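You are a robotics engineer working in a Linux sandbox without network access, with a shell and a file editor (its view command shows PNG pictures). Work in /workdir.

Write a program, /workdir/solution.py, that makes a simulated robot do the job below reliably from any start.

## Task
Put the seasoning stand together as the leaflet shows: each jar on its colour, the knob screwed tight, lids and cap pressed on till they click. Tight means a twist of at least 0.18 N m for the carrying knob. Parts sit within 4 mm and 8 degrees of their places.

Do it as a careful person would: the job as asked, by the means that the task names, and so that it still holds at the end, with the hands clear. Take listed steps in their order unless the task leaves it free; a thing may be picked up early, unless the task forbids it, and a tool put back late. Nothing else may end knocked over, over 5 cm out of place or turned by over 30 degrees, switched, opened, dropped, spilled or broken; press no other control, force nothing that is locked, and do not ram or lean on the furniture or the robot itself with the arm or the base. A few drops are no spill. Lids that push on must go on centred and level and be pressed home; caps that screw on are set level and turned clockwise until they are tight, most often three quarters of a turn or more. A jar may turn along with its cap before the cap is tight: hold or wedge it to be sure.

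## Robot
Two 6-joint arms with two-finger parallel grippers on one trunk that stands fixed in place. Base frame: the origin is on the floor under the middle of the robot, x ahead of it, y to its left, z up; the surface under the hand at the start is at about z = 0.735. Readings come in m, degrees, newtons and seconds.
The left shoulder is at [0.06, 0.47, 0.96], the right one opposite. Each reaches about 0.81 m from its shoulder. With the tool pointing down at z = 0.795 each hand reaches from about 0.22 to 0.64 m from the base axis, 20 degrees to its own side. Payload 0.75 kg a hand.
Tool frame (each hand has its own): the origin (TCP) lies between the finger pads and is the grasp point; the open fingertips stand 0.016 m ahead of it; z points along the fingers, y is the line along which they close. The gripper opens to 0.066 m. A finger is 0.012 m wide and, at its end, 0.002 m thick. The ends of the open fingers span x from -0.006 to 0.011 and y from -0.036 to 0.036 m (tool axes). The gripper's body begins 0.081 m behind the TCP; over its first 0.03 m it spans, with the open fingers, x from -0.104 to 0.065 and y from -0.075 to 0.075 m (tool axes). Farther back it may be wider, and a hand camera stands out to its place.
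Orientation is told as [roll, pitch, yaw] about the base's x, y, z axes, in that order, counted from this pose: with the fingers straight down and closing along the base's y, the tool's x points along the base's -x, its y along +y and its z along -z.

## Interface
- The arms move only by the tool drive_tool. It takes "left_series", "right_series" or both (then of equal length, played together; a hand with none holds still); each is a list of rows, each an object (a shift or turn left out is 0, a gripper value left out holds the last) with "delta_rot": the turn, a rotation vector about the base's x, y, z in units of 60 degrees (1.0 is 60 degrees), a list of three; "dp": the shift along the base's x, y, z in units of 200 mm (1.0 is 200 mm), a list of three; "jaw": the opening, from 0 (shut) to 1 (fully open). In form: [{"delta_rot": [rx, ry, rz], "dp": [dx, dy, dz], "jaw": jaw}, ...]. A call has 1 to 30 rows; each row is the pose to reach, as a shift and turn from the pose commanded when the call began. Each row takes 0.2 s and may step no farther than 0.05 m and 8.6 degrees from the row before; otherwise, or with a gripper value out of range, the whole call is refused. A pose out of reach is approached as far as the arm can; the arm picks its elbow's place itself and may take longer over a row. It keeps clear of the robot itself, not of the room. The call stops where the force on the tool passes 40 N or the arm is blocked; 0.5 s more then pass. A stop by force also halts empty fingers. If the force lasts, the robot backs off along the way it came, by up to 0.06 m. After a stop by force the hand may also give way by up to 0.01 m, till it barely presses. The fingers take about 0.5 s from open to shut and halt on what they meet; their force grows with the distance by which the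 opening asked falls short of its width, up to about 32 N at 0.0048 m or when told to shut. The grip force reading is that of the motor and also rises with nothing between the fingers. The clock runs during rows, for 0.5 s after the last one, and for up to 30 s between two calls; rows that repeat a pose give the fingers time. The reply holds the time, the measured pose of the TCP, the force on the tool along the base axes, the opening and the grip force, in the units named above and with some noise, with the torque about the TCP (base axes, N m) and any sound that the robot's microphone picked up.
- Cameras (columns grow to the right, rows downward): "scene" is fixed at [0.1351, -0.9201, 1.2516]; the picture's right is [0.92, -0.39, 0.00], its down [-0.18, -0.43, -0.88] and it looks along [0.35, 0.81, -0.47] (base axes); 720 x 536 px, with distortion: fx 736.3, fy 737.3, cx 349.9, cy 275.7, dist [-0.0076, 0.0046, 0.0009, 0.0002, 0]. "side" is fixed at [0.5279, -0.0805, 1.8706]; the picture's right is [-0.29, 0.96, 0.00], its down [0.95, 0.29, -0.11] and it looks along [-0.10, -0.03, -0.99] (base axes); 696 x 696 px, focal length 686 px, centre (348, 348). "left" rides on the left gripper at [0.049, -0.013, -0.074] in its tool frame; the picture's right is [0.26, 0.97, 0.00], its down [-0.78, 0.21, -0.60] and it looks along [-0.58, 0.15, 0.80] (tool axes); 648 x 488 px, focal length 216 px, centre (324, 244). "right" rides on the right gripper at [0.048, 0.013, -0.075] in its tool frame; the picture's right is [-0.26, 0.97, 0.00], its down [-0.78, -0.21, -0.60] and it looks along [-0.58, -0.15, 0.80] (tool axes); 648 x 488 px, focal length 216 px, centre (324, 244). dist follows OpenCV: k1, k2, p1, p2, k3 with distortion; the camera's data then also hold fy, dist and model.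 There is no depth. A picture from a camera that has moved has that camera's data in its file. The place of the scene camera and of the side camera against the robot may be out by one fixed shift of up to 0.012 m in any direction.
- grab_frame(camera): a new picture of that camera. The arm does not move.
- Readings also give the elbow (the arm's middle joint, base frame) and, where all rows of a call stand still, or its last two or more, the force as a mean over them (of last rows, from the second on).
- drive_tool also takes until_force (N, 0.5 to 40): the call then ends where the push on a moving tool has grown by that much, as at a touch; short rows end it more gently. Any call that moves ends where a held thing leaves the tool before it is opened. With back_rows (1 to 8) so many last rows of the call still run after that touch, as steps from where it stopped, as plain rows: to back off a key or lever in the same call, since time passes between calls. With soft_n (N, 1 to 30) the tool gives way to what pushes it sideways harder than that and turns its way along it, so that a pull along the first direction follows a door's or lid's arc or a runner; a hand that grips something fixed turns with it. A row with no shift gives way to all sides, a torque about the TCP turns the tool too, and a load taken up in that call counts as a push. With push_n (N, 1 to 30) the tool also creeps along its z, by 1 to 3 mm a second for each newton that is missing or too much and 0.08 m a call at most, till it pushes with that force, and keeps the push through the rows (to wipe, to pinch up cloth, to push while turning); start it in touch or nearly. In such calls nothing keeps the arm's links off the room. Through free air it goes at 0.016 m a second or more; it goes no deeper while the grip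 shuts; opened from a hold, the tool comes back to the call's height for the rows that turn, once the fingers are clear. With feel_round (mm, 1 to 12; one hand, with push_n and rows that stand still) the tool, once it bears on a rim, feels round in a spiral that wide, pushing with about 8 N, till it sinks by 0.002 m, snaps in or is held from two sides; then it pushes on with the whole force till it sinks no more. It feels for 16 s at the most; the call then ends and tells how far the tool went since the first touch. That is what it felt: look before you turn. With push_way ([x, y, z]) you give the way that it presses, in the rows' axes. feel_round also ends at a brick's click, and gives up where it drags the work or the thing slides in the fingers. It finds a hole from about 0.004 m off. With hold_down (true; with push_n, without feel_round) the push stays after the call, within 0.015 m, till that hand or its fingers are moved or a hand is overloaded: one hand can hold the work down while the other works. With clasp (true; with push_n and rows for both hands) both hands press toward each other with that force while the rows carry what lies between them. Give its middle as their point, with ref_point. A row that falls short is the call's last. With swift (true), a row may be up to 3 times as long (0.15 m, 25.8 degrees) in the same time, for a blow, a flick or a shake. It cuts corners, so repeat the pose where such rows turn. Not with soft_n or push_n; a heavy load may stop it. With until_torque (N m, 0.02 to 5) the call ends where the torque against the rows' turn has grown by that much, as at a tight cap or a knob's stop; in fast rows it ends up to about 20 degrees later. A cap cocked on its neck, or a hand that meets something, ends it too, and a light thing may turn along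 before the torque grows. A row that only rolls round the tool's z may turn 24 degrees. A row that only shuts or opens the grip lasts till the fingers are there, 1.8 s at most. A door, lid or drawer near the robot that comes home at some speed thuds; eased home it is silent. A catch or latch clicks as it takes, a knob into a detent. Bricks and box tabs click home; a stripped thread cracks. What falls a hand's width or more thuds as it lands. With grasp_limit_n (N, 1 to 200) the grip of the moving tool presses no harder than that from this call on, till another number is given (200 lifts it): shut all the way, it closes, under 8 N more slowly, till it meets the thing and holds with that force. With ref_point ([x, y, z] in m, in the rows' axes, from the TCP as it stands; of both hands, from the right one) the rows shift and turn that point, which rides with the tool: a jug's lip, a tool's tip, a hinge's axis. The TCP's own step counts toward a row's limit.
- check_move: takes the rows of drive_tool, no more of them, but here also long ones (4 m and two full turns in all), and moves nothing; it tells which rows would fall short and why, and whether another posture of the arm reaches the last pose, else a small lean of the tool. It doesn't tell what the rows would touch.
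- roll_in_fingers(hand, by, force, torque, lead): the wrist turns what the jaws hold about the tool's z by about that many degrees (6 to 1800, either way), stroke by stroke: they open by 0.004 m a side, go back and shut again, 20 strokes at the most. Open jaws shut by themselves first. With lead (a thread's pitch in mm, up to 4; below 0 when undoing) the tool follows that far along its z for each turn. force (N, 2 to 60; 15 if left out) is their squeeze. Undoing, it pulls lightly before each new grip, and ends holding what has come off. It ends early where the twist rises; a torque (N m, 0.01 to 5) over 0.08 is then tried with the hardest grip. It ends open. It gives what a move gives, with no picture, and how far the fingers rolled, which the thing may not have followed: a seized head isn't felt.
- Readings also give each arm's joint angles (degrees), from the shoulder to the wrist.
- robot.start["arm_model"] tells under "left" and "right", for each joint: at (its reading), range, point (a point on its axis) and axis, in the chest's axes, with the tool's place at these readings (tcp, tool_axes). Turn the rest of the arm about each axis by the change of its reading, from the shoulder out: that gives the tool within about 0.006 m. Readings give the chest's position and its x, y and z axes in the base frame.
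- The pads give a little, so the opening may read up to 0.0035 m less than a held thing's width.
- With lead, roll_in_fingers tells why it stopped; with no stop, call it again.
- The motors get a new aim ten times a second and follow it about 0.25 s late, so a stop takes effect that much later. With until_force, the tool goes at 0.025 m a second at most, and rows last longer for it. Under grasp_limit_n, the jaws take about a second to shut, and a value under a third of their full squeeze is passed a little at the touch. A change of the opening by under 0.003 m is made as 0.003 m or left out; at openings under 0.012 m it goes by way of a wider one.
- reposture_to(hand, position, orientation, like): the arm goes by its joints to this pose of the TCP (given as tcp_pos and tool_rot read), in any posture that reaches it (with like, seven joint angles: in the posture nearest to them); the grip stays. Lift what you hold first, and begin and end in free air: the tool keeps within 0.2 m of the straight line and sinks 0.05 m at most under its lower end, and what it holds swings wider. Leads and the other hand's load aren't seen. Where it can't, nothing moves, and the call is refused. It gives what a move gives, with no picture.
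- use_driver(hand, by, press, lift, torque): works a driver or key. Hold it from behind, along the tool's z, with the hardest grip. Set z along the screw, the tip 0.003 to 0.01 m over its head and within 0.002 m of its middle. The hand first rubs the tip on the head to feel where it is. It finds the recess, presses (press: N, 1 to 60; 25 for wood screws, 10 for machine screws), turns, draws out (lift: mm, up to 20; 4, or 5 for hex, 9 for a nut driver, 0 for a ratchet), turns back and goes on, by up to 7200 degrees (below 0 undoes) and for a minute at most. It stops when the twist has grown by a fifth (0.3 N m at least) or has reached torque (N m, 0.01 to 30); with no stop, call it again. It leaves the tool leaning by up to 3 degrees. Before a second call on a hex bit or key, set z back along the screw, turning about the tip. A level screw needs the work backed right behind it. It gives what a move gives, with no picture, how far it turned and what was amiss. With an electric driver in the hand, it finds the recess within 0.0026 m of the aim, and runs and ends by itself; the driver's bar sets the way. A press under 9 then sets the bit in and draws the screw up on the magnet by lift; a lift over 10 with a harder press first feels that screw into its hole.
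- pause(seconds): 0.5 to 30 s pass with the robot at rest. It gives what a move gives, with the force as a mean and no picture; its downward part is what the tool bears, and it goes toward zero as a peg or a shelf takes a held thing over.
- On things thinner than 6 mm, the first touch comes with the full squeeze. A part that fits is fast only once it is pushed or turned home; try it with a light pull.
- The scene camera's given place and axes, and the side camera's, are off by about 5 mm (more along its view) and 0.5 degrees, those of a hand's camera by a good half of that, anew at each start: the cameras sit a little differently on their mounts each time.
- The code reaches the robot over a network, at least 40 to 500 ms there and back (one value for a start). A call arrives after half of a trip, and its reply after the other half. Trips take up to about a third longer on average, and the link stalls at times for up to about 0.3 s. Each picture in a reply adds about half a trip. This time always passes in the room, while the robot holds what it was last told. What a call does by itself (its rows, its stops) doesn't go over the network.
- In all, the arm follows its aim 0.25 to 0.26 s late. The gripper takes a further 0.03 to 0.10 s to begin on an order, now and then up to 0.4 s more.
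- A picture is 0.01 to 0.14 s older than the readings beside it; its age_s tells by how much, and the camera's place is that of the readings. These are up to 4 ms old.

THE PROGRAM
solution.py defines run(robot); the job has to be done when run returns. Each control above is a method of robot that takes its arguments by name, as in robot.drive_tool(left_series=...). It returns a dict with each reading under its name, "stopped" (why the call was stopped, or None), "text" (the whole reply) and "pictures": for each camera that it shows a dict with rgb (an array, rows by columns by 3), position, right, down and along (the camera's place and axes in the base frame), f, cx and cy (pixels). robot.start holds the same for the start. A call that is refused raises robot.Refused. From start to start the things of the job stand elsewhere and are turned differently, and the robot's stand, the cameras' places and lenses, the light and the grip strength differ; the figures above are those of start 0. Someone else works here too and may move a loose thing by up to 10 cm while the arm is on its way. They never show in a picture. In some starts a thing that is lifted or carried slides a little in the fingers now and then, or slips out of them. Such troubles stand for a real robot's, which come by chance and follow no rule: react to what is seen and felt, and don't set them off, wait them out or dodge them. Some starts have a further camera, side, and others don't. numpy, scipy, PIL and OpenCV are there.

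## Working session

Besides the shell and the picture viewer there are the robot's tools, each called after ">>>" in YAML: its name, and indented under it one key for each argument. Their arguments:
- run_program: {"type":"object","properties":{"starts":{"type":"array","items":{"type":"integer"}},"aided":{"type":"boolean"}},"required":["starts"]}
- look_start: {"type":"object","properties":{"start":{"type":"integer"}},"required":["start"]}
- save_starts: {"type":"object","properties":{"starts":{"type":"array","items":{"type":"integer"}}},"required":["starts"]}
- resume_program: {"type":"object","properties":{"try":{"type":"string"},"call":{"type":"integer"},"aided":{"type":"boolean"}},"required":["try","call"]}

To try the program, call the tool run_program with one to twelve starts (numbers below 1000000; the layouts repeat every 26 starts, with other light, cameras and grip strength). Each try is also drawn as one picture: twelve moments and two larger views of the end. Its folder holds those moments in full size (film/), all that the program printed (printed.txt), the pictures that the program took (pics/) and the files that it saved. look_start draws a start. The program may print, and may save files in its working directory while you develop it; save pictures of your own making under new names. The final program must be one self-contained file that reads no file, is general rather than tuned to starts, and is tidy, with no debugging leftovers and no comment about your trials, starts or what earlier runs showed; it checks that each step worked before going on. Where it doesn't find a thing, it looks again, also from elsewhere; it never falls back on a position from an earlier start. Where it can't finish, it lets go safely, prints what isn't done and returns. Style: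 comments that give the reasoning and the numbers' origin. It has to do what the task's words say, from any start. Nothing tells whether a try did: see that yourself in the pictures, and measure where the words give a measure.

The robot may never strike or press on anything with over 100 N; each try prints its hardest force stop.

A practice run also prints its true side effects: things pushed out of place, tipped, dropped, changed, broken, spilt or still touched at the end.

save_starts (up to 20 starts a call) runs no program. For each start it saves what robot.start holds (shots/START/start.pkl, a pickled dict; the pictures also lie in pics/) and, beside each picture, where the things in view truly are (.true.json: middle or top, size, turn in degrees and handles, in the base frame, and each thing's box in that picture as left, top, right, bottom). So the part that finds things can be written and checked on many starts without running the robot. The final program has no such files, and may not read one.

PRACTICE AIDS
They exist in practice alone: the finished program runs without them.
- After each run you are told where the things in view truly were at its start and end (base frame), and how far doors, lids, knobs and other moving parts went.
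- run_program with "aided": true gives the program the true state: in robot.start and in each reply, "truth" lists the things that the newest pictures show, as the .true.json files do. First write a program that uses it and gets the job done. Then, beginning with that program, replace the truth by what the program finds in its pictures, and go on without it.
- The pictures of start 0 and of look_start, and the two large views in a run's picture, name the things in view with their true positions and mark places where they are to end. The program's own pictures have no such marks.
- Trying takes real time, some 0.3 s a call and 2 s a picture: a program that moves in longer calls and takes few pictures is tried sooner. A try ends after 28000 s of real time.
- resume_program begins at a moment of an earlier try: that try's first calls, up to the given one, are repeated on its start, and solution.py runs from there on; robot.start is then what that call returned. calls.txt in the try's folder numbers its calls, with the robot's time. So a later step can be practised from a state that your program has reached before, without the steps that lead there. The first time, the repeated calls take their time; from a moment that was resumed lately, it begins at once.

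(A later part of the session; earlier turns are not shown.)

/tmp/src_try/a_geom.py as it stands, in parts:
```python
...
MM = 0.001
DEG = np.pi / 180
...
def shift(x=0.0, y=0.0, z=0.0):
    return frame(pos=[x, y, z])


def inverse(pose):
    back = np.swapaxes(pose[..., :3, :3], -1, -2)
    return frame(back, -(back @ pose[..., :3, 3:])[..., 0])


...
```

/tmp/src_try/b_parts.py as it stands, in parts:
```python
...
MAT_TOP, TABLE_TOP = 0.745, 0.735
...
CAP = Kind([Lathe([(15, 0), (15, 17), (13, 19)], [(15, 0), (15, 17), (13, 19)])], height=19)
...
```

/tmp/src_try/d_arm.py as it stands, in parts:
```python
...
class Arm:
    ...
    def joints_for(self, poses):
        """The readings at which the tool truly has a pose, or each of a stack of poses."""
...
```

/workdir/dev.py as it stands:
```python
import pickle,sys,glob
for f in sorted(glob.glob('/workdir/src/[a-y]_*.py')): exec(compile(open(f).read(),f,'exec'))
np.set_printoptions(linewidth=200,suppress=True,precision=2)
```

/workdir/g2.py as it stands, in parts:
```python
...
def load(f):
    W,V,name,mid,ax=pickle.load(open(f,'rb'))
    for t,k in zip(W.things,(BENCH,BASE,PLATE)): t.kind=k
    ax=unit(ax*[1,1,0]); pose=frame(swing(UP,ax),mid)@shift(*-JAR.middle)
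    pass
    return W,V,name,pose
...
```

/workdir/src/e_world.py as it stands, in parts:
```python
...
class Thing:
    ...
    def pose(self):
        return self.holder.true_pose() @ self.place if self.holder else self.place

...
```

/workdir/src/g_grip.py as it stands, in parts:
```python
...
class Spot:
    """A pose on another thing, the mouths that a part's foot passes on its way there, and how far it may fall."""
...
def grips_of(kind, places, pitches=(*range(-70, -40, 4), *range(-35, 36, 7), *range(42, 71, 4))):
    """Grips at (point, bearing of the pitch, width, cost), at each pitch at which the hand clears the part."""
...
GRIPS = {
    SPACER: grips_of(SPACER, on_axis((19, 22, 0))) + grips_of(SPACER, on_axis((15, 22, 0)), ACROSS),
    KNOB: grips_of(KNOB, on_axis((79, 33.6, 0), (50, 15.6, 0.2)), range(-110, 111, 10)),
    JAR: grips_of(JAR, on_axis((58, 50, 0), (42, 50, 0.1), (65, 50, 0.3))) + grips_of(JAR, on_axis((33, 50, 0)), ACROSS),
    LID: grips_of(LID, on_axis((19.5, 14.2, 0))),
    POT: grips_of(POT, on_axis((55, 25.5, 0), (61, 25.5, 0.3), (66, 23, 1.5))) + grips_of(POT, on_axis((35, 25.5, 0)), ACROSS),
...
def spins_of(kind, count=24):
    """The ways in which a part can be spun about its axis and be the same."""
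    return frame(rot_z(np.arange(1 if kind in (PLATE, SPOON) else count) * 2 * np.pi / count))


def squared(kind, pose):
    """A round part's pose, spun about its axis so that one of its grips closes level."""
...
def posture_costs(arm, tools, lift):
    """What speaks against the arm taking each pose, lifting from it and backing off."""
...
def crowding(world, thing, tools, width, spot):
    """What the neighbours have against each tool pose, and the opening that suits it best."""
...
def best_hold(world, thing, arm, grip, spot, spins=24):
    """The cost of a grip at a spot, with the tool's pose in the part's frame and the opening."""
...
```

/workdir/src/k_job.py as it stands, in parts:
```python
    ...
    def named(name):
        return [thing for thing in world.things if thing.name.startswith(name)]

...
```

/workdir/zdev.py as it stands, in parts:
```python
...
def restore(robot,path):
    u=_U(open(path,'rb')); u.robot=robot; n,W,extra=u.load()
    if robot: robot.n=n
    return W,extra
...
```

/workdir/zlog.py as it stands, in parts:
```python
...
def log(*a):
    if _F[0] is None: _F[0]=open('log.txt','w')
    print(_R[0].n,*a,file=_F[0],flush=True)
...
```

View /workdir/v/a.png

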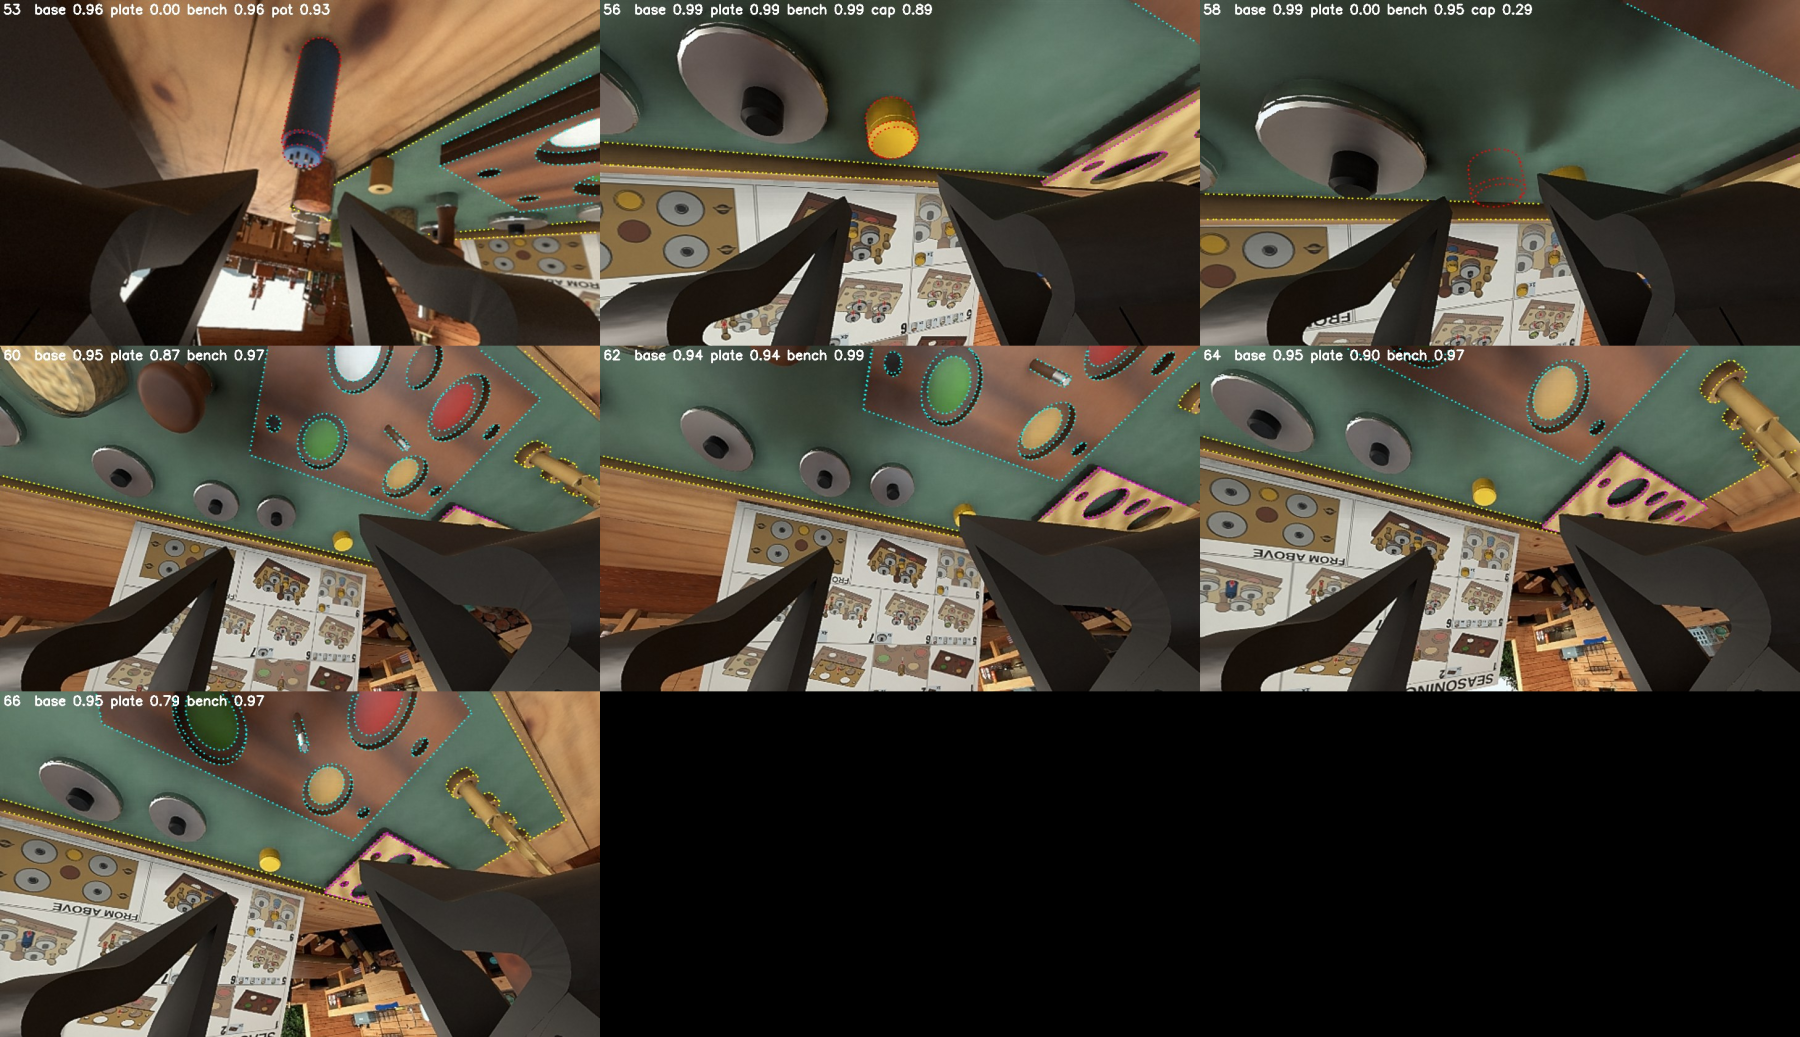

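```bash
cd /workdir && export OMP_NUM_THREADS=1 OPENBLAS_NUM_THREADS=1; python -c "
import pickle
s=pickle.load(open('shots/0/start.pkl','rb'))
print([(j['range']) for j in s['arm_model']['right']['joints']] if 'joints' in s['arm_model']['right'] else s['arm_model']['right'])"; cat > s4.py <<'E'
from s1 import *
W,names=restore(None,'runs/025_start207/b0075.state'); t=named(W,'cap'); print(t.middle/MM,[ (a.errors[:6]/DEG).round(1) for a in W.arms])
print(sorted(round(np.arcsin(-g.pose[2,0])/DEG) for g in GRIPS[CAP]))
spot=Spot(t,inverse(t.pose)@squared(t.kind,t.pose))
for a in W.arms:
    for g in GRIPS[CAP]:
        poses=spins_of(CAP,72)@g.pose; T=spot.pose@poses
        c=posture_costs(a,T,spot.lift); k=c.argmin()
        if c[k]<190:
            cr,op=crowding(W,t,T[k:k+1],g.width,spot)
            print(a.side,round(np.arcsin(-g.pose[2,0])/DEG),'post %.1f crowd %.1f'%(c[k],cr[0]),(a.joints_for(T[k])/DEG).round(),'own',round(g.cost,1), 'best %.1f'%best_hold(W,t,a,g,spot)[0])
E
python s4.py
```

```text
{'at': [27.3, -0.4, 0.0, 87.48, 0.03, 94.03, 27.05], 'range': [[-175.0, 175.0], [-104.0, 70.0], [0.0, 0.0], [2.0, 178.0], [-175.0, 175.0], [-105.0, 126.0], [-175.0, 175.0]], 'point': [[0.06, -0.47, -0.0481], [0.06, -0.47, 0.0], [0.06, -0.47, 0.0], [0.111, -0.4437, 0.3004], [0.2885, -0.352, 0.3106], [0.3773, -0.3062, 0.3157], [0.3755, -0.3071, 0.211]], 'axis': [[0.0, 0.0, 1.0], [-0.4586, 0.8886, 0.0], [0.0, 0.0, 0.0], [-0.4586, 0.8886, 0.0], [0.8875, 0.458, 0.051], [-0.4587, 0.8886, 0.0004], [-0.0174, -0.0085, -0.9998]], 'slides': [False, False, False, False, False, False, False], 'tcp': [0.3739, -0.3079, 0.116], 'tool_axes': [[-0.9999, -0.0034, 0.0166], [-0.0036, 1.0, -0.0084], [-0.0166, -0.0085, -0.9998]]}
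[637.1 -14.9 754.5] [array([-0.6,  0.3,  0.2,  1.5,  0. , -1.5]), array([-0.6, -0.2,  0.9,  1.1, -0.2, -1.3])]
[-90, -78, -78, -70, -66, -66, -62, -58, -54, -50, -46, -42, -35, -28, -21, -14, -7, 0, 7, 14, 21, 28, 35, 42, 46, 50, 54, 58, 62, 66, 66, 70, 78, 78, 90]
left -62 post 175.0 crowd 391.4 [-46.  77.  36.  72.  24.  97.] own 0.5 best 559.9
left -58 post 131.6 crowd 341.1 [-41.  72.  43.  38.   8. 139.] own 0.4 best 470.0
left -54 post 141.0 crowd 340.0 [-41.  73.  38.  19.  15. 158.] own 0.4 best 446.2
left -50 post 161.6 crowd 282.1 [-41.  75.  32.  11.  23. 166.] own 0.3 best 368.8
left 50 post 164.8 crowd 105.6 [-39.  75.  30.  -1.  23.   2.] own 0.3 best 245.2
left 54 post 141.3 crowd 176.9 [-39.  73.  38.  -1.  14.   2.] own 0.4 best 212.5
left 58 post 133.0 crowd 236.1 [-38.  72.  42. -38.   9.  41.] own 0.4 best 316.5
left 62 post 176.2 crowd 216.5 [-33.  77.  35. -73.  24.  84.] own 0.5 best 392.7
right -62 post 158.0 crowd 387.3 [30. 75. 40. 76. 31. 88.] own 0.5 best 589.6
right -58 post 111.9 crowd 437.6 [34. 70. 47. 71. 19. 98.] own 0.4 best 517.1
right -54 post 4.2 crowd 390.0 [  41.   69.   48.  -44.   13. -130.] own 0.4 best 342.0
right -50 post 103.1 crowd 279.3 [ 37.  69.  44.  21.  18. 155.] own 0.3 best 382.4
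right -46 post 120.5 crowd 170.7 [ 37.  71.  38.  13.  25. 163.] own 0.3 best 254.8
right -42 post 155.8 crowd 1.5 [  41.   75.   29.  -13.   35. -162.] own 0.7 best 157.3
right 42 post 159.3 crowd 1.2 [38. 75. 28.  1. 35. -2.] own 0.2 best 167.8
right 46 post 122.6 crowd 1.2 [38. 71. 37.  3. 25. -4.] own 0.3 best 128.8
right 50 post 102.8 crowd 104.1 [38. 69. 43.  5. 17. -6.] own 0.3 best 158.0
right 54 post 3.7 crowd 175.7 [ 41.  69.  47. -41.  13.  47.] own 0.4 best 141.1
right 58 post 113.0 crowd 140.6 [ 34.  70.  46.  69.  20. -80.] own 0.4 best 255.8
right 62 post 158.5 crowd 207.3 [ 31.  75.  39.  75.  31. -91.] own 0.5 best 368.0
```

```bash
cd /workdir && export OMP_NUM_THREADS=1 OPENBLAS_NUM_THREADS=1; python - <<'E'
import pickle,glob
out=[]
for f in glob.glob('runs/0[12]*/log.pkl'):
    try: L=pickle.load(open(f,'rb'))
    except Exception: continue
    m=max(((o[s+'_joint angles'][1],n,s) for n,k,kw,o in L for s in ('left','right') if s+'_joint angles' in o),default=None)
    if m: out.append((m,f))
for o in sorted(out)[-8:]: print(o)
E
cat > s4.py <<'E'
from s1 import *
W,names=restore(None,'runs/025_start207/b0075.state'); t=named(W,'cap')
extra=grips_of(CAP,[((-3.5,0,16),0,30,5)],range(44,55,2)); print(len(extra))
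for G in (GRIPS[CAP],extra):
  for x in (625,635,645,655,662):
    row=[]
    for y in range(-75,76,15):
        t.place=shift(x*MM,y*MM,MAT_TOP); spot=Spot(t,inverse(t.pose)@squared(t.kind,t.pose))
        row.append(min(best_hold(W,t,a,g,spot,72)[0] for a in W.arms for g in G if 0.5<-g.pose[2,0]<0.85))
    print(x,np.round(row))
E
python s4.py
```

```text
((70.1, 939, 'right'), 'runs/023_start191/log.pkl')
((70.2, 58, 'left'), 'runs/010_start25/log.pkl')
((70.4, 941, 'left'), 'runs/021_start135/log.pkl')
((70.7, 716, 'right'), 'runs/016_start0/log.pkl')
((70.9, 741, 'left'), 'runs/020_start113/log.pkl')
((71.1, 768, 'left'), 'runs/021_start149/log.pkl')
((71.7, 112, 'left'), 'runs/020_start117/log.pkl')
((71.7, 525, 'right'), 'runs/013_start1/log.pkl')
6
625 [  2.   2.   3.   3.   4. 107.   3.   3.   3.   3. 108.]
635 [  2.   3.   3.   3. 107. 141. 105.   3.   3.   4. 114.]
645 [  3.   3.   3.   4. 128. 156. 128. 102.   3.   4. 112.]
655 [  3.   4.   8. 127. 164. 204. 149. 123.   8.   7. 109.]
662 [103. 124. 125. 222. 223. 223. 223. 224. 130. 114. 120.]
625 [  2.   2.   2.   2.   2.   3.   2.   2.   2.   3. 110.]
635 [  2.   2.   2.   2.   3. 103.   3.   2.   2.   3. 114.]
645 [  2.   2.   2.   3. 103. 129.   4.   3.   2.   4. 110.]
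655 [  2.   3.   3.   5. 125. 149. 121.   4.   3.   4. 109.]
662 [  4.   8.  19. 135. 171. 212. 159. 129.  19.   6. 114.]
```

```bash
cd /workdir && ls && wc -l src/*.py && cat mk.sh
```

```text
E.pkl
V.pkl
V2.pkl
VS0.pkl
__pycache__
an1.py
an10.py
an11.py
an12.py
an13.py
an14.py
an2.py
an3.py
an4.py
an5.py
an6.py
an7.py
an8.py
an9.py
ba.py
ba2.py
ba3.py
ba4.py
body2.pkl
cal1.py
crop.py
dev.py
e1.py
e2.py
e3.py
e4.py
e5.py
e6.py
e7.py
e8.py
ed.py
ev.sh
exp.py
f1.py
f2.py
f3.py
f4.py
f5.py
f6.py
f7.py
f8.py
final_024.py
fl.py
g1.py
g2.py
g3.py
g4.py
g5.py
g6.py
g7.py
kin.py
lg.sh
lib0.py
m1.py
m2.py
mk.sh
mont.py
o1.txt
o2.txt
pic.py
pics
pl.py
plot.py
q1.py
q10.py
q11.py
q12.py
q13.py
q14.py
q15.py
q16.py
q17.py
q18.py
q19.py
q2.py
q20.py
q3.py
q4.py
q5.py
q6.py
q7.py
q8.py
q9.py
raw.py
rp.py
runs
s1.py
s2.py
s3.py
s4.py
shots
solution.py
src
src_bak1
src_bak2
src_bak3
src_bak4
src_bak5
src_bak6
start0
t1.py
t2.py
t3.py
t4.py
t5.py
t6.py
t7.py
t8.py
t9.py
v
x1.py
x2.py
x3.py
x4.py
x5.py
x6.py
x7.py
x8.py
xlib.py
zdev.py
zdrop.py
zlog.py
   246 src/a_geom.py
   115 src/b_parts.py
   196 src/c_see.py
   243 src/d_arm.py
   227 src/e_world.py
   134 src/f_plan.py
   233 src/g_grip.py
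   245 src/h_hand.py
    92 src/i_screw.py
   291 src/j_find.py
   227 src/k_job.py
  2249 total
#!/bin/bash
cd /workdir; cat src/[a-y]_*.py zdev.py "$@" > solution.py; python -m py_compile solution.py && wc -l solution.py
```

```bash
cd /workdir && cat src/a_geom.py src/b_parts.py
```

```text
"""Puts the seasoning stand together in the leaflet's order.

The arms' readings are degrees off and the parts have about a millimetre of play. So everything is measured with the hand
cameras, by fitting the parts' edges, and one filter keeps track of both the arms' errors and the parts' poses. Each
step is checked by sight, by the fingers' width, by its click or by its twist, and is planned anew if it went wrong.
"""
import itertools
from collections import namedtuple
from contextlib import contextmanager
from functools import cached_property, lru_cache

import cv2
import numpy as np
from scipy import ndimage
from scipy.spatial import ConvexHull
from scipy.spatial.transform import Rotation

MM = 0.001
DEG = np.pi / 180
UP = np.array([0.0, 0.0, 1.0])


# ---------------------------------------------------------------- poses (4 x 4 matrices)

def frame(rot=np.eye(3), pos=(0, 0, 0)):
    """A pose, or a stack of poses."""
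    pose = np.zeros(np.broadcast_shapes(np.shape(rot)[:-2], np.shape(pos)[:-1]) + (4, 4))
    pose[..., :3, :3], pose[..., :3, 3], pose[..., 3, 3] = rot, pos, 1
    return pose


def shift(x=0.0, y=0.0, z=0.0):
    return frame(pos=[x, y, z])


def inverse(pose):
    back = np.swapaxes(pose[..., :3, :3], -1, -2)
    return frame(back, -(back @ pose[..., :3, 3:])[..., 0])


def apply(pose, points):
    moved = np.asarray(points) @ np.swapaxes(pose[..., :3, :3], -1, -2)
    return moved + (pose[..., None, :3, 3] if np.ndim(points) > 1 else pose[..., :3, 3])


def unit(v):
    return v / (np.linalg.norm(v, axis=-1, keepdims=True) + 1e-12)


def turn(vector):
    return cv2.Rodrigues(np.asarray(vector, float))[0]


def turn_of(rot):
    return Rotation.from_matrix(rot).as_rotvec()


def spin(angles, i, j):
    rots = np.zeros(np.shape(angles) + (3, 3)) + np.eye(3)
    rots[..., i, i] = rots[..., j, j] = np.cos(angles)
    rots[..., j, i] = np.sin(angles)
    rots[..., i, j] = -np.sin(angles)
    return rots


def rot_y(angles):
    return spin(angles, 2, 0)


def rot_z(angles):
    return spin(angles, 0, 1)


def wrap(a):
    return (a + np.pi) % (2 * np.pi) - np.pi


def angle_between(a, b):
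    return np.arctan2(np.linalg.norm(np.cross(a, b)), np.dot(a, b))


def swing(a, b):
    """The shortest rotation that takes direction a to direction b."""
    return turn(unit(np.cross(a, b) + [1e-9, 0, 0]) * angle_between(a, b))


def nudge(step, pivot):
    """The motion that turns by step[3:] about a pivot and shifts it by step[:3]."""
    rot = turn(step[3:])
    return frame(rot, pivot + step[:3] - rot @ pivot)


def difference(goal, pose):
    """Shift of the origin and rotation vector that take pose to goal."""
    return np.r_[goal[:3, 3] - pose[:3, 3], turn_of(goal[:3, :3] @ pose[:3, :3].T)]


def spread(shifts, turns, axes=np.eye(3)):
    """A 6 x 6 covariance from standard deviations along and about the given axes."""
    root = np.kron(np.eye(2), axes) * np.r_[np.ones(3) * shifts, np.ones(3) * turns]
    return root @ root.T


def carry(old, new):
    """The matrix that takes a small motion told about one pivot to the same motion about another."""
    matrix = np.eye(6)
    matrix[:3, 3:] = np.cross(np.eye(3), new - old).T
    return matrix


# ---------------------------------------------------------------- shapes
# Each shape can tell its edges (for the cameras), which lines of sight it blocks, and how far
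# points are from it (for keeping clear). Edges are rows of point and step to the next point.

EDGE_STEP = 1.0 * MM


def circle(x, y, z, radius):
    count = max(16, int(2 * np.pi * radius / EDGE_STEP))
    a = np.arange(count) * 2 * np.pi / count
    step = 2 * np.pi * radius / count
    return np.c_[x + radius * np.cos(a), y + radius * np.sin(a), z + 0 * a,
                 -step * np.sin(a), step * np.cos(a), 0 * a]


def line(a, b):
    a, b = np.asarray(a, float), np.asarray(b, float)
    count = max(2, int(np.linalg.norm(b - a) / EDGE_STEP))
    return np.c_[a + np.outer(np.arange(count) + 0.5, b - a) / count, np.tile((b - a) / count, (count, 1))]


def z_span(points, ray, low, high):
    """The stretch of each ray (0 at the point, 1 at the eye) that lies between two heights."""
    rise = np.where(np.abs(ray[:, 2]) < 1e-9, 1e-9, ray[:, 2])
    a, b = (low - points[:, 2]) / rise, (high - points[:, 2]) / rise
    return np.maximum(np.minimum(a, b), 0), np.minimum(np.maximum(a, b), 1)


class Lathe:
    """A turned solid, from its profile of (radius, height) in mm, and the rings that show on it."""

    def __init__(self, profile, rings, centre=(0, 0)):
        self.profile = np.array(profile, float) * MM
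        self.rings = np.vstack([np.zeros((0, 6))] + [circle(0, 0, z * MM, r * MM) for r, z in rings])
        self.centre = np.r_[centre, 0] * MM
        self.bands = [(a, b) for a, b in zip(self.profile, self.profile[1:]) if b[1] > a[1]]

    def edges(self, eye):
        eye = eye - self.centre
        found, away, bearing = [self.rings], np.hypot(eye[0], eye[1]), np.arctan2(eye[1], eye[0])
        for (r0, z0), (r1, z1) in self.bands:
            cosine = (r0 + (r1 - r0) * (eye[2] - z0) / (z1 - z0)) / max(away, 1e-6)
            if abs(cosine) < 1:
                for a in bearing + np.arccos(cosine) * np.array([-1, 1]):
                    c, s = np.cos(a), np.sin(a)
                    found.append(line([r0 * c, r0 * s, z0], [r1 * c, r1 * s, z1]))
        return np.vstack(found) + np.r_[self.centre, 0, 0, 0]

    def blocks(self, points, eye, skin):
        points, ray = points - self.centre, eye - points
        hit = np.zeros(len(points), bool)
        for (r0, z0), (r1, z1) in self.bands:
            t0, t1 = z_span(points, ray, z0 + 0.1 * MM, z1 - 0.1 * MM)
            slope = (r1 - r0) / (z1 - z0)
            radius, growth = r0 + skin + slope * (points[:, 2] - z0), slope * ray[:, 2]
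            a = ray[:, 0] ** 2 + ray[:, 1] ** 2 - growth ** 2
            b = points[:, 0] * ray[:, 0] + points[:, 1] * ray[:, 1] - radius * growth
            c = points[:, 0] ** 2 + points[:, 1] ** 2 - radius ** 2
            for t in (t0, t1, np.clip(-b / np.where(a > 1e-12, a, 1e-12), t0, t1)):
                hit |= (t0 < t1) & (a * t * t + 2 * b * t + c < 0)
        return hit

    def distance(self, points):
        points = points - self.centre
        r, z = np.hypot(points[..., 0], points[..., 1]), points[..., 2]
        best = np.inf
        for (r0, z0), (r1, z1) in self.bands:
            side = r - np.interp(z, [z0, z1], [r0, r1])
            end = np.maximum(z0 - z, z - z1)
            best = np.minimum(best, np.where((side > 0) & (end > 0), np.hypot(side, end), np.maximum(side, end)))
        return best

    def skin(self):
        """Points on the surface."""
        heights = [(r, z) for (r0, z0), (r1, z1) in self.bands
                   for r, z in np.linspace([r0, z0], [r1, z1], 2 + int((z1 - z0) / (12 * MM)))]
        a = np.arange(12) * np.pi / 6
        return np.vstack([np.c_[r * np.cos(a), r * np.sin(a), z + 0 * a] for r, z in heights]) + self.centre


class Slab:
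    """A board (lowest and highest corner, mm) with round holes (x, y, radius, height of the floor)."""

    def __init__(self, low, high, holes=(), discs=(), foot=True):
        self.low, self.high = np.array(low, float) * MM, np.array(high, float) * MM
        self.holes = np.array(holes, float).reshape(-1, 4) * MM
        (x0, y0, z0), (x1, y1, z1) = self.low, self.high
        corners = [(x0, y0), (x1, y0), (x1, y1), (x0, y1), (x0, y0)]
        found = [line([*a, z], [*b, z]) for a, b in zip(corners, corners[1:]) for z in (z1, z0)[:1 + foot]]
        found += [circle(x, y, z, r) for x, y, r, floor in self.holes for z in (z1, floor)]
        found += [circle(*np.array([x, y, z, r]) * MM) for x, y, r, z in discs]
        self.lines = np.vstack(found)

    def edges(self, eye):
        return self.lines

    def blocks(self, points, eye, skin):
        ray = eye - points
        ray = np.where(np.abs(ray) < 1e-9, 1e-9, ray)
        grow = np.array([skin, skin, -0.1 * MM])
        a, b = (self.low - grow - points) / ray, (self.high + grow - points) / ray
        t0, t1 = np.maximum(np.minimum(a, b).max(1), 0), np.minimum(np.maximum(a, b).min(1), 1)
        hit = t0 < t1
        enter, leave = points + t0[:, None] * ray, points + t1[:, None] * ray
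        for x, y, r, floor in self.holes:
            hit &= ~((np.hypot(*(enter[:, :2] - [x, y]).T) < r - skin) & (enter[:, 2] > floor - 0.5 * MM)
                     & (np.hypot(*(leave[:, :2] - [x, y]).T) < r - skin))
        return hit

    def distance(self, points):
        beyond = np.maximum(self.low - points, points - self.high)
        best = np.linalg.norm(np.maximum(beyond, 0), axis=-1) + np.minimum(beyond.max(-1), 0)
        for x, y, r, floor in self.holes:
            inside = r - np.hypot(points[..., 0] - x, points[..., 1] - y)
            best = np.maximum(best, np.minimum(inside, points[..., 2] - floor) if floor > self.low[2] else inside)
        return best

    def skin(self):
        return np.vstack([self.lines[::12, :3], self.low, self.high])


class Hull:
    """A convex piece of the gripper, from its corners in mm."""

    def __init__(self, corners):
        self.corners = np.array(corners, float) * MM
        self.faces = np.unique(ConvexHull(self.corners).equations.round(7), axis=0)

    def blocks(self, points, eye, skin):
        outside = points @ self.faces[:, :3].T + self.faces[:, 3] - skin
        rate = (eye - points) @ self.faces[:, :3].T
        t = -outside / np.where(np.abs(rate) < 1e-12, 1e-12, rate)
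        return np.where(rate < 0, t, 0).max(1).clip(0) < np.where(rate >= 0, t, 1).min(1).clip(None, 1)

    def distance(self, points):
        return (points @ self.faces[:, :3].T + self.faces[:, 3]).max(-1)


# ---------------------------------------------------------------- the kit and the gripper
# Sizes are in mm, measured on the parts. A turned part has its origin in the middle of its foot.
# The bench (the mat and what is fixed round it) has its origin on the mat, where the base is laid out.

MAT_TOP, TABLE_TOP = 0.745, 0.735
CORNERS = {"sugar jar": (-1, -1), "chilli jar": (-1, 1), "pickle jar": (1, -1), "peanut jar": (1, 1)}
WELLS = {jar: (35 * x, 56 * y) for jar, (x, y) in CORNERS.items()}
SPOON_HOLES = {jar: (35 * x, 108 * y) for jar, (x, y) in CORNERS.items()}
POT_HOLE = (-46, 0)
COLLARS = [(-37, 254.7 + 60 * k) for k in (-1, 0, 1, 2)]
RAILS = (112.9, 284.7, 16)
BASE_TOP, FLOOR, PLATE_FOOT, PLATE_TOP, STUD_TOP = 19.5, 10, 49.5, 54.5, 67.2


class Wire:
    """Edges of a body, or with nothing behind them."""

    def __init__(self, rows, body=None):
        self.rows, self.body = np.vstack(rows), body

    def edges(self, eye):
        return self.rows

    def blocks(self, points, eye, skin):
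        return self.body.blocks(points, eye, skin) if self.body else np.zeros(len(points), bool)


def drum(radius, low, high, bore=0):
    return Lathe([(radius, low), (radius, high)], [(r, z) for r in (radius, bore) if r for z in (low, high)])


class Kind:
    """What a camera sees of a part, what it is to keep clear of, and its height."""

    def __init__(self, seen, solid=None, height=0):
        self.seen, self.solid, self.height = seen, solid or seen, height * MM
        self.skin = np.vstack([shape.skin() for shape in self.solid])
        self.boxes = [(shape.skin().min(0), shape.skin().max(0)) for shape in self.solid]
        self.middle = (self.skin.min(0) + self.skin.max(0)) / 2
        self.reach = np.linalg.norm(self.skin - self.middle, axis=1).max()


FIXED = [Slab([-86.9, -416.3, -10], [195, 418.7, 0], foot=False)] + [
    Lathe([(12, 0), (12, 15.5)], [(12, 0), (12, 15.5)], at) for at in COLLARS]
RIM = Slab([195, -416, -10], [203, 418, 14.5])  # behind the mat; only its near edge stands out from the table
# Also to be kept clear of: the leaning leaflet (in two steps) and the wall at the table's left end.
BENCH = Kind(FIXED + [Wire([line([0.195, -0.4, 0.0145], [0.195, 0.4, 0.0145])], RIM)],
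             FIXED + [RIM, Slab([228, -310, -10], [420, 130, 100]), Slab([265, -310, 100], [420, 130, 300]),
                      Slab([-115, 590, -10], [400, 800, 700])])
BASE = Kind([Slab([-70, -125, 0], [70, 125, BASE_TOP],
                  [(*at, 25.7, FLOOR) for at in WELLS.values()] + [(*at, 6.7, FLOOR) for at in SPOON_HOLES.values()]
                  + [(*POT_HOLE, 13.75, FLOOR)], [(*at, 18.9, FLOOR) for at in WELLS.values()]),
             Lathe([(3, BASE_TOP), (3, STUD_TOP)], [(3, STUD_TOP)])], height=BASE_TOP)
PLATE = Kind([Slab([-70, -125, 0], [70, 125, 5], [(*at, 26.5, 0) for at in WELLS.values()]
                   + [(*at, 7.6, 0) for at in SPOON_HOLES.values()] + [(*POT_HOLE, 14.6, 0), (0, 0, 3.5, 0)])], height=5)
SPACER = Kind([drum(11, 0, 30, 3.5)], height=30)
KNOB = Kind([Lathe([(10.9, 0), (10.9, 18), (7.8, 30), (7.8, 64), (16.8, 69.5), (16.8, 86.2), (14.2, 90)],
                   [(10.9, 0), (10.9, 18), (16.8, 69.5), (16.8, 86.2), (14.2, 90)])], height=90)
# The glass hardly shows, so a jar is measured by its contents.
JAR = Kind([drum(22.5, 4.2, 55)], [drum(25, 0, 70)], height=70)
NECK = Lathe([(25, 55), (25, 59), (23, 62), (23, 69.5)], [(23, 69.5)])
LID = Kind([Lathe([(28, 0), (28, 9.6), (7.1, 9.6), (7.1, 23), (1, 25)], [(28, 9.6), (7.1, 9.6), (7.1, 23)])], height=25)
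POT = Kind([Lathe([(12.8, 1.5), (12.8, 61), (10.8, 61), (10.8, 67.8)], [(12.8, 1.5), (12.8, 61), (10.8, 61), (10.8, 67.8)])],
           [Lathe([(12.8, 0), (12.8, 61), (10.8, 61), (10.8, 70)], [])], height=70)
CAP = Kind([Lathe([(15, 0), (15, 17), (13, 19)], [(15, 0), (15, 17), (13, 19)])], height=19)
BOWL = Wire([[[-3 * MM, 12.9 * MM * np.cos(a), (86.5 + 17.2 * np.sin(a)) * MM, 0, -MM * np.sin(a), MM * np.cos(a)]
              for a in np.linspace(-1, np.pi + 1, 80)]])
SPOON = Kind([Lathe([(6, 0), (6, 69)], [(6, 0)]), BOWL],
             [drum(6, 0, 70), Slab([-4.5, -9, 70], [4.5, 9, 104]), Slab([-4.5, -13, 77], [4.5, 13, 97])], height=104)

# A finger's cross-sections in the tool frame: z, lowest and highest x, and how far its inner and
# outer face lie outside half the opening.
FINGER = np.array([[15.4, -1.5, 8.4, 0, 1.8], [-38.6, -21, 19.3, 5.5, 26.1],
                   [-50, -26, 31, 6.6, 30], [-78, -26, 26, 0, 30]])
# Balls (x, y, z, radius) round the rail, the hand camera, the block opposite it, and the wrist.
BODY = np.array([(x, y, -95, 14) for x in (-10, 10) for y in range(-63, 64, 18)]
                + [(x, y, -84, 15) for x in (32, 50) for y in (-14, 14)]
                + [(x, y, -120, 22) for x in (-87, -62, -35) for y in (-8, 8)]
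                + [(0, 0, z, 40) for z in (-128, -160, -200)], float)
GRIP_POINT = np.array([3, 0, 9]) * MM  # in the tool frame: the middle of the flat ends of the fingers


def finger_corners(sections, width, side):
    return [(x, side * (width / 2 / MM + y), z) for z, x0, x1, y0, y1 in sections for x in (x0, x1) for y in (y0, y1)]


def finger_hulls(width):
    return [Hull(finger_corners(FINGER[k:k + n], width, side)) for k, n in ((0, 2), (1, 3)) for side in (-1, 1)]


def finger_edges(width):
    """The sharp edges of both fingers; they show the camera where it sits on the hand."""
    def at(x, z, out=0.0):
        return np.array([x, width / 2 / MM + 0.52 + 0.102 * (10 - z) + out, z]) * MM
    near, far, notch = at(8.4, 15.4), at(-1.5, 15.4), at(2.23, -2.22)
    rows = np.vstack([line(near, far), line(far, at(-26.5, -54)), line(near, at(20, -42)),
                      line(at(8.4, 15.4, 1.74), at(19.3, -38.6, 20.6)), line(notch, at(-17.1, -56.2)),
                      line(notch, at(11.7, -48.8)), line(at(-17.1, -56.2), at(15, -56.2))])
    return Wire([rows, rows * [1, -1, 1, 1, -1, 1]])


def hand_balls(width):
    """Points on the fingers and balls round the rest of the hand (x, y, z, radius in m).

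    The farther from the fingertips, the more each is grown: the hand's tilt is less sure than its place.
    """
    heights = np.array([15.4, 12, 8, 4, 0, -5, -11, -18, -25, -32, -39, -50, -62, -75])
    sections = np.array([np.interp(-heights, -FINGER[:, 0], column) for column in FINGER.T]).T
    middles = [(z, (x0 + x1) / 2, (x0 + x1) / 2, y0, y1) for z, x0, x1, y0, y1 in sections]
    points = np.unique([p for side in (-1, 1) for p in finger_corners([*sections, *middles], width, side)], axis=0)
    balls = np.vstack([np.c_[points, np.zeros(len(points))], BODY])
    balls[:, 3] += 0.022 * (15.4 - balls[:, 2])
    return balls * MM
```

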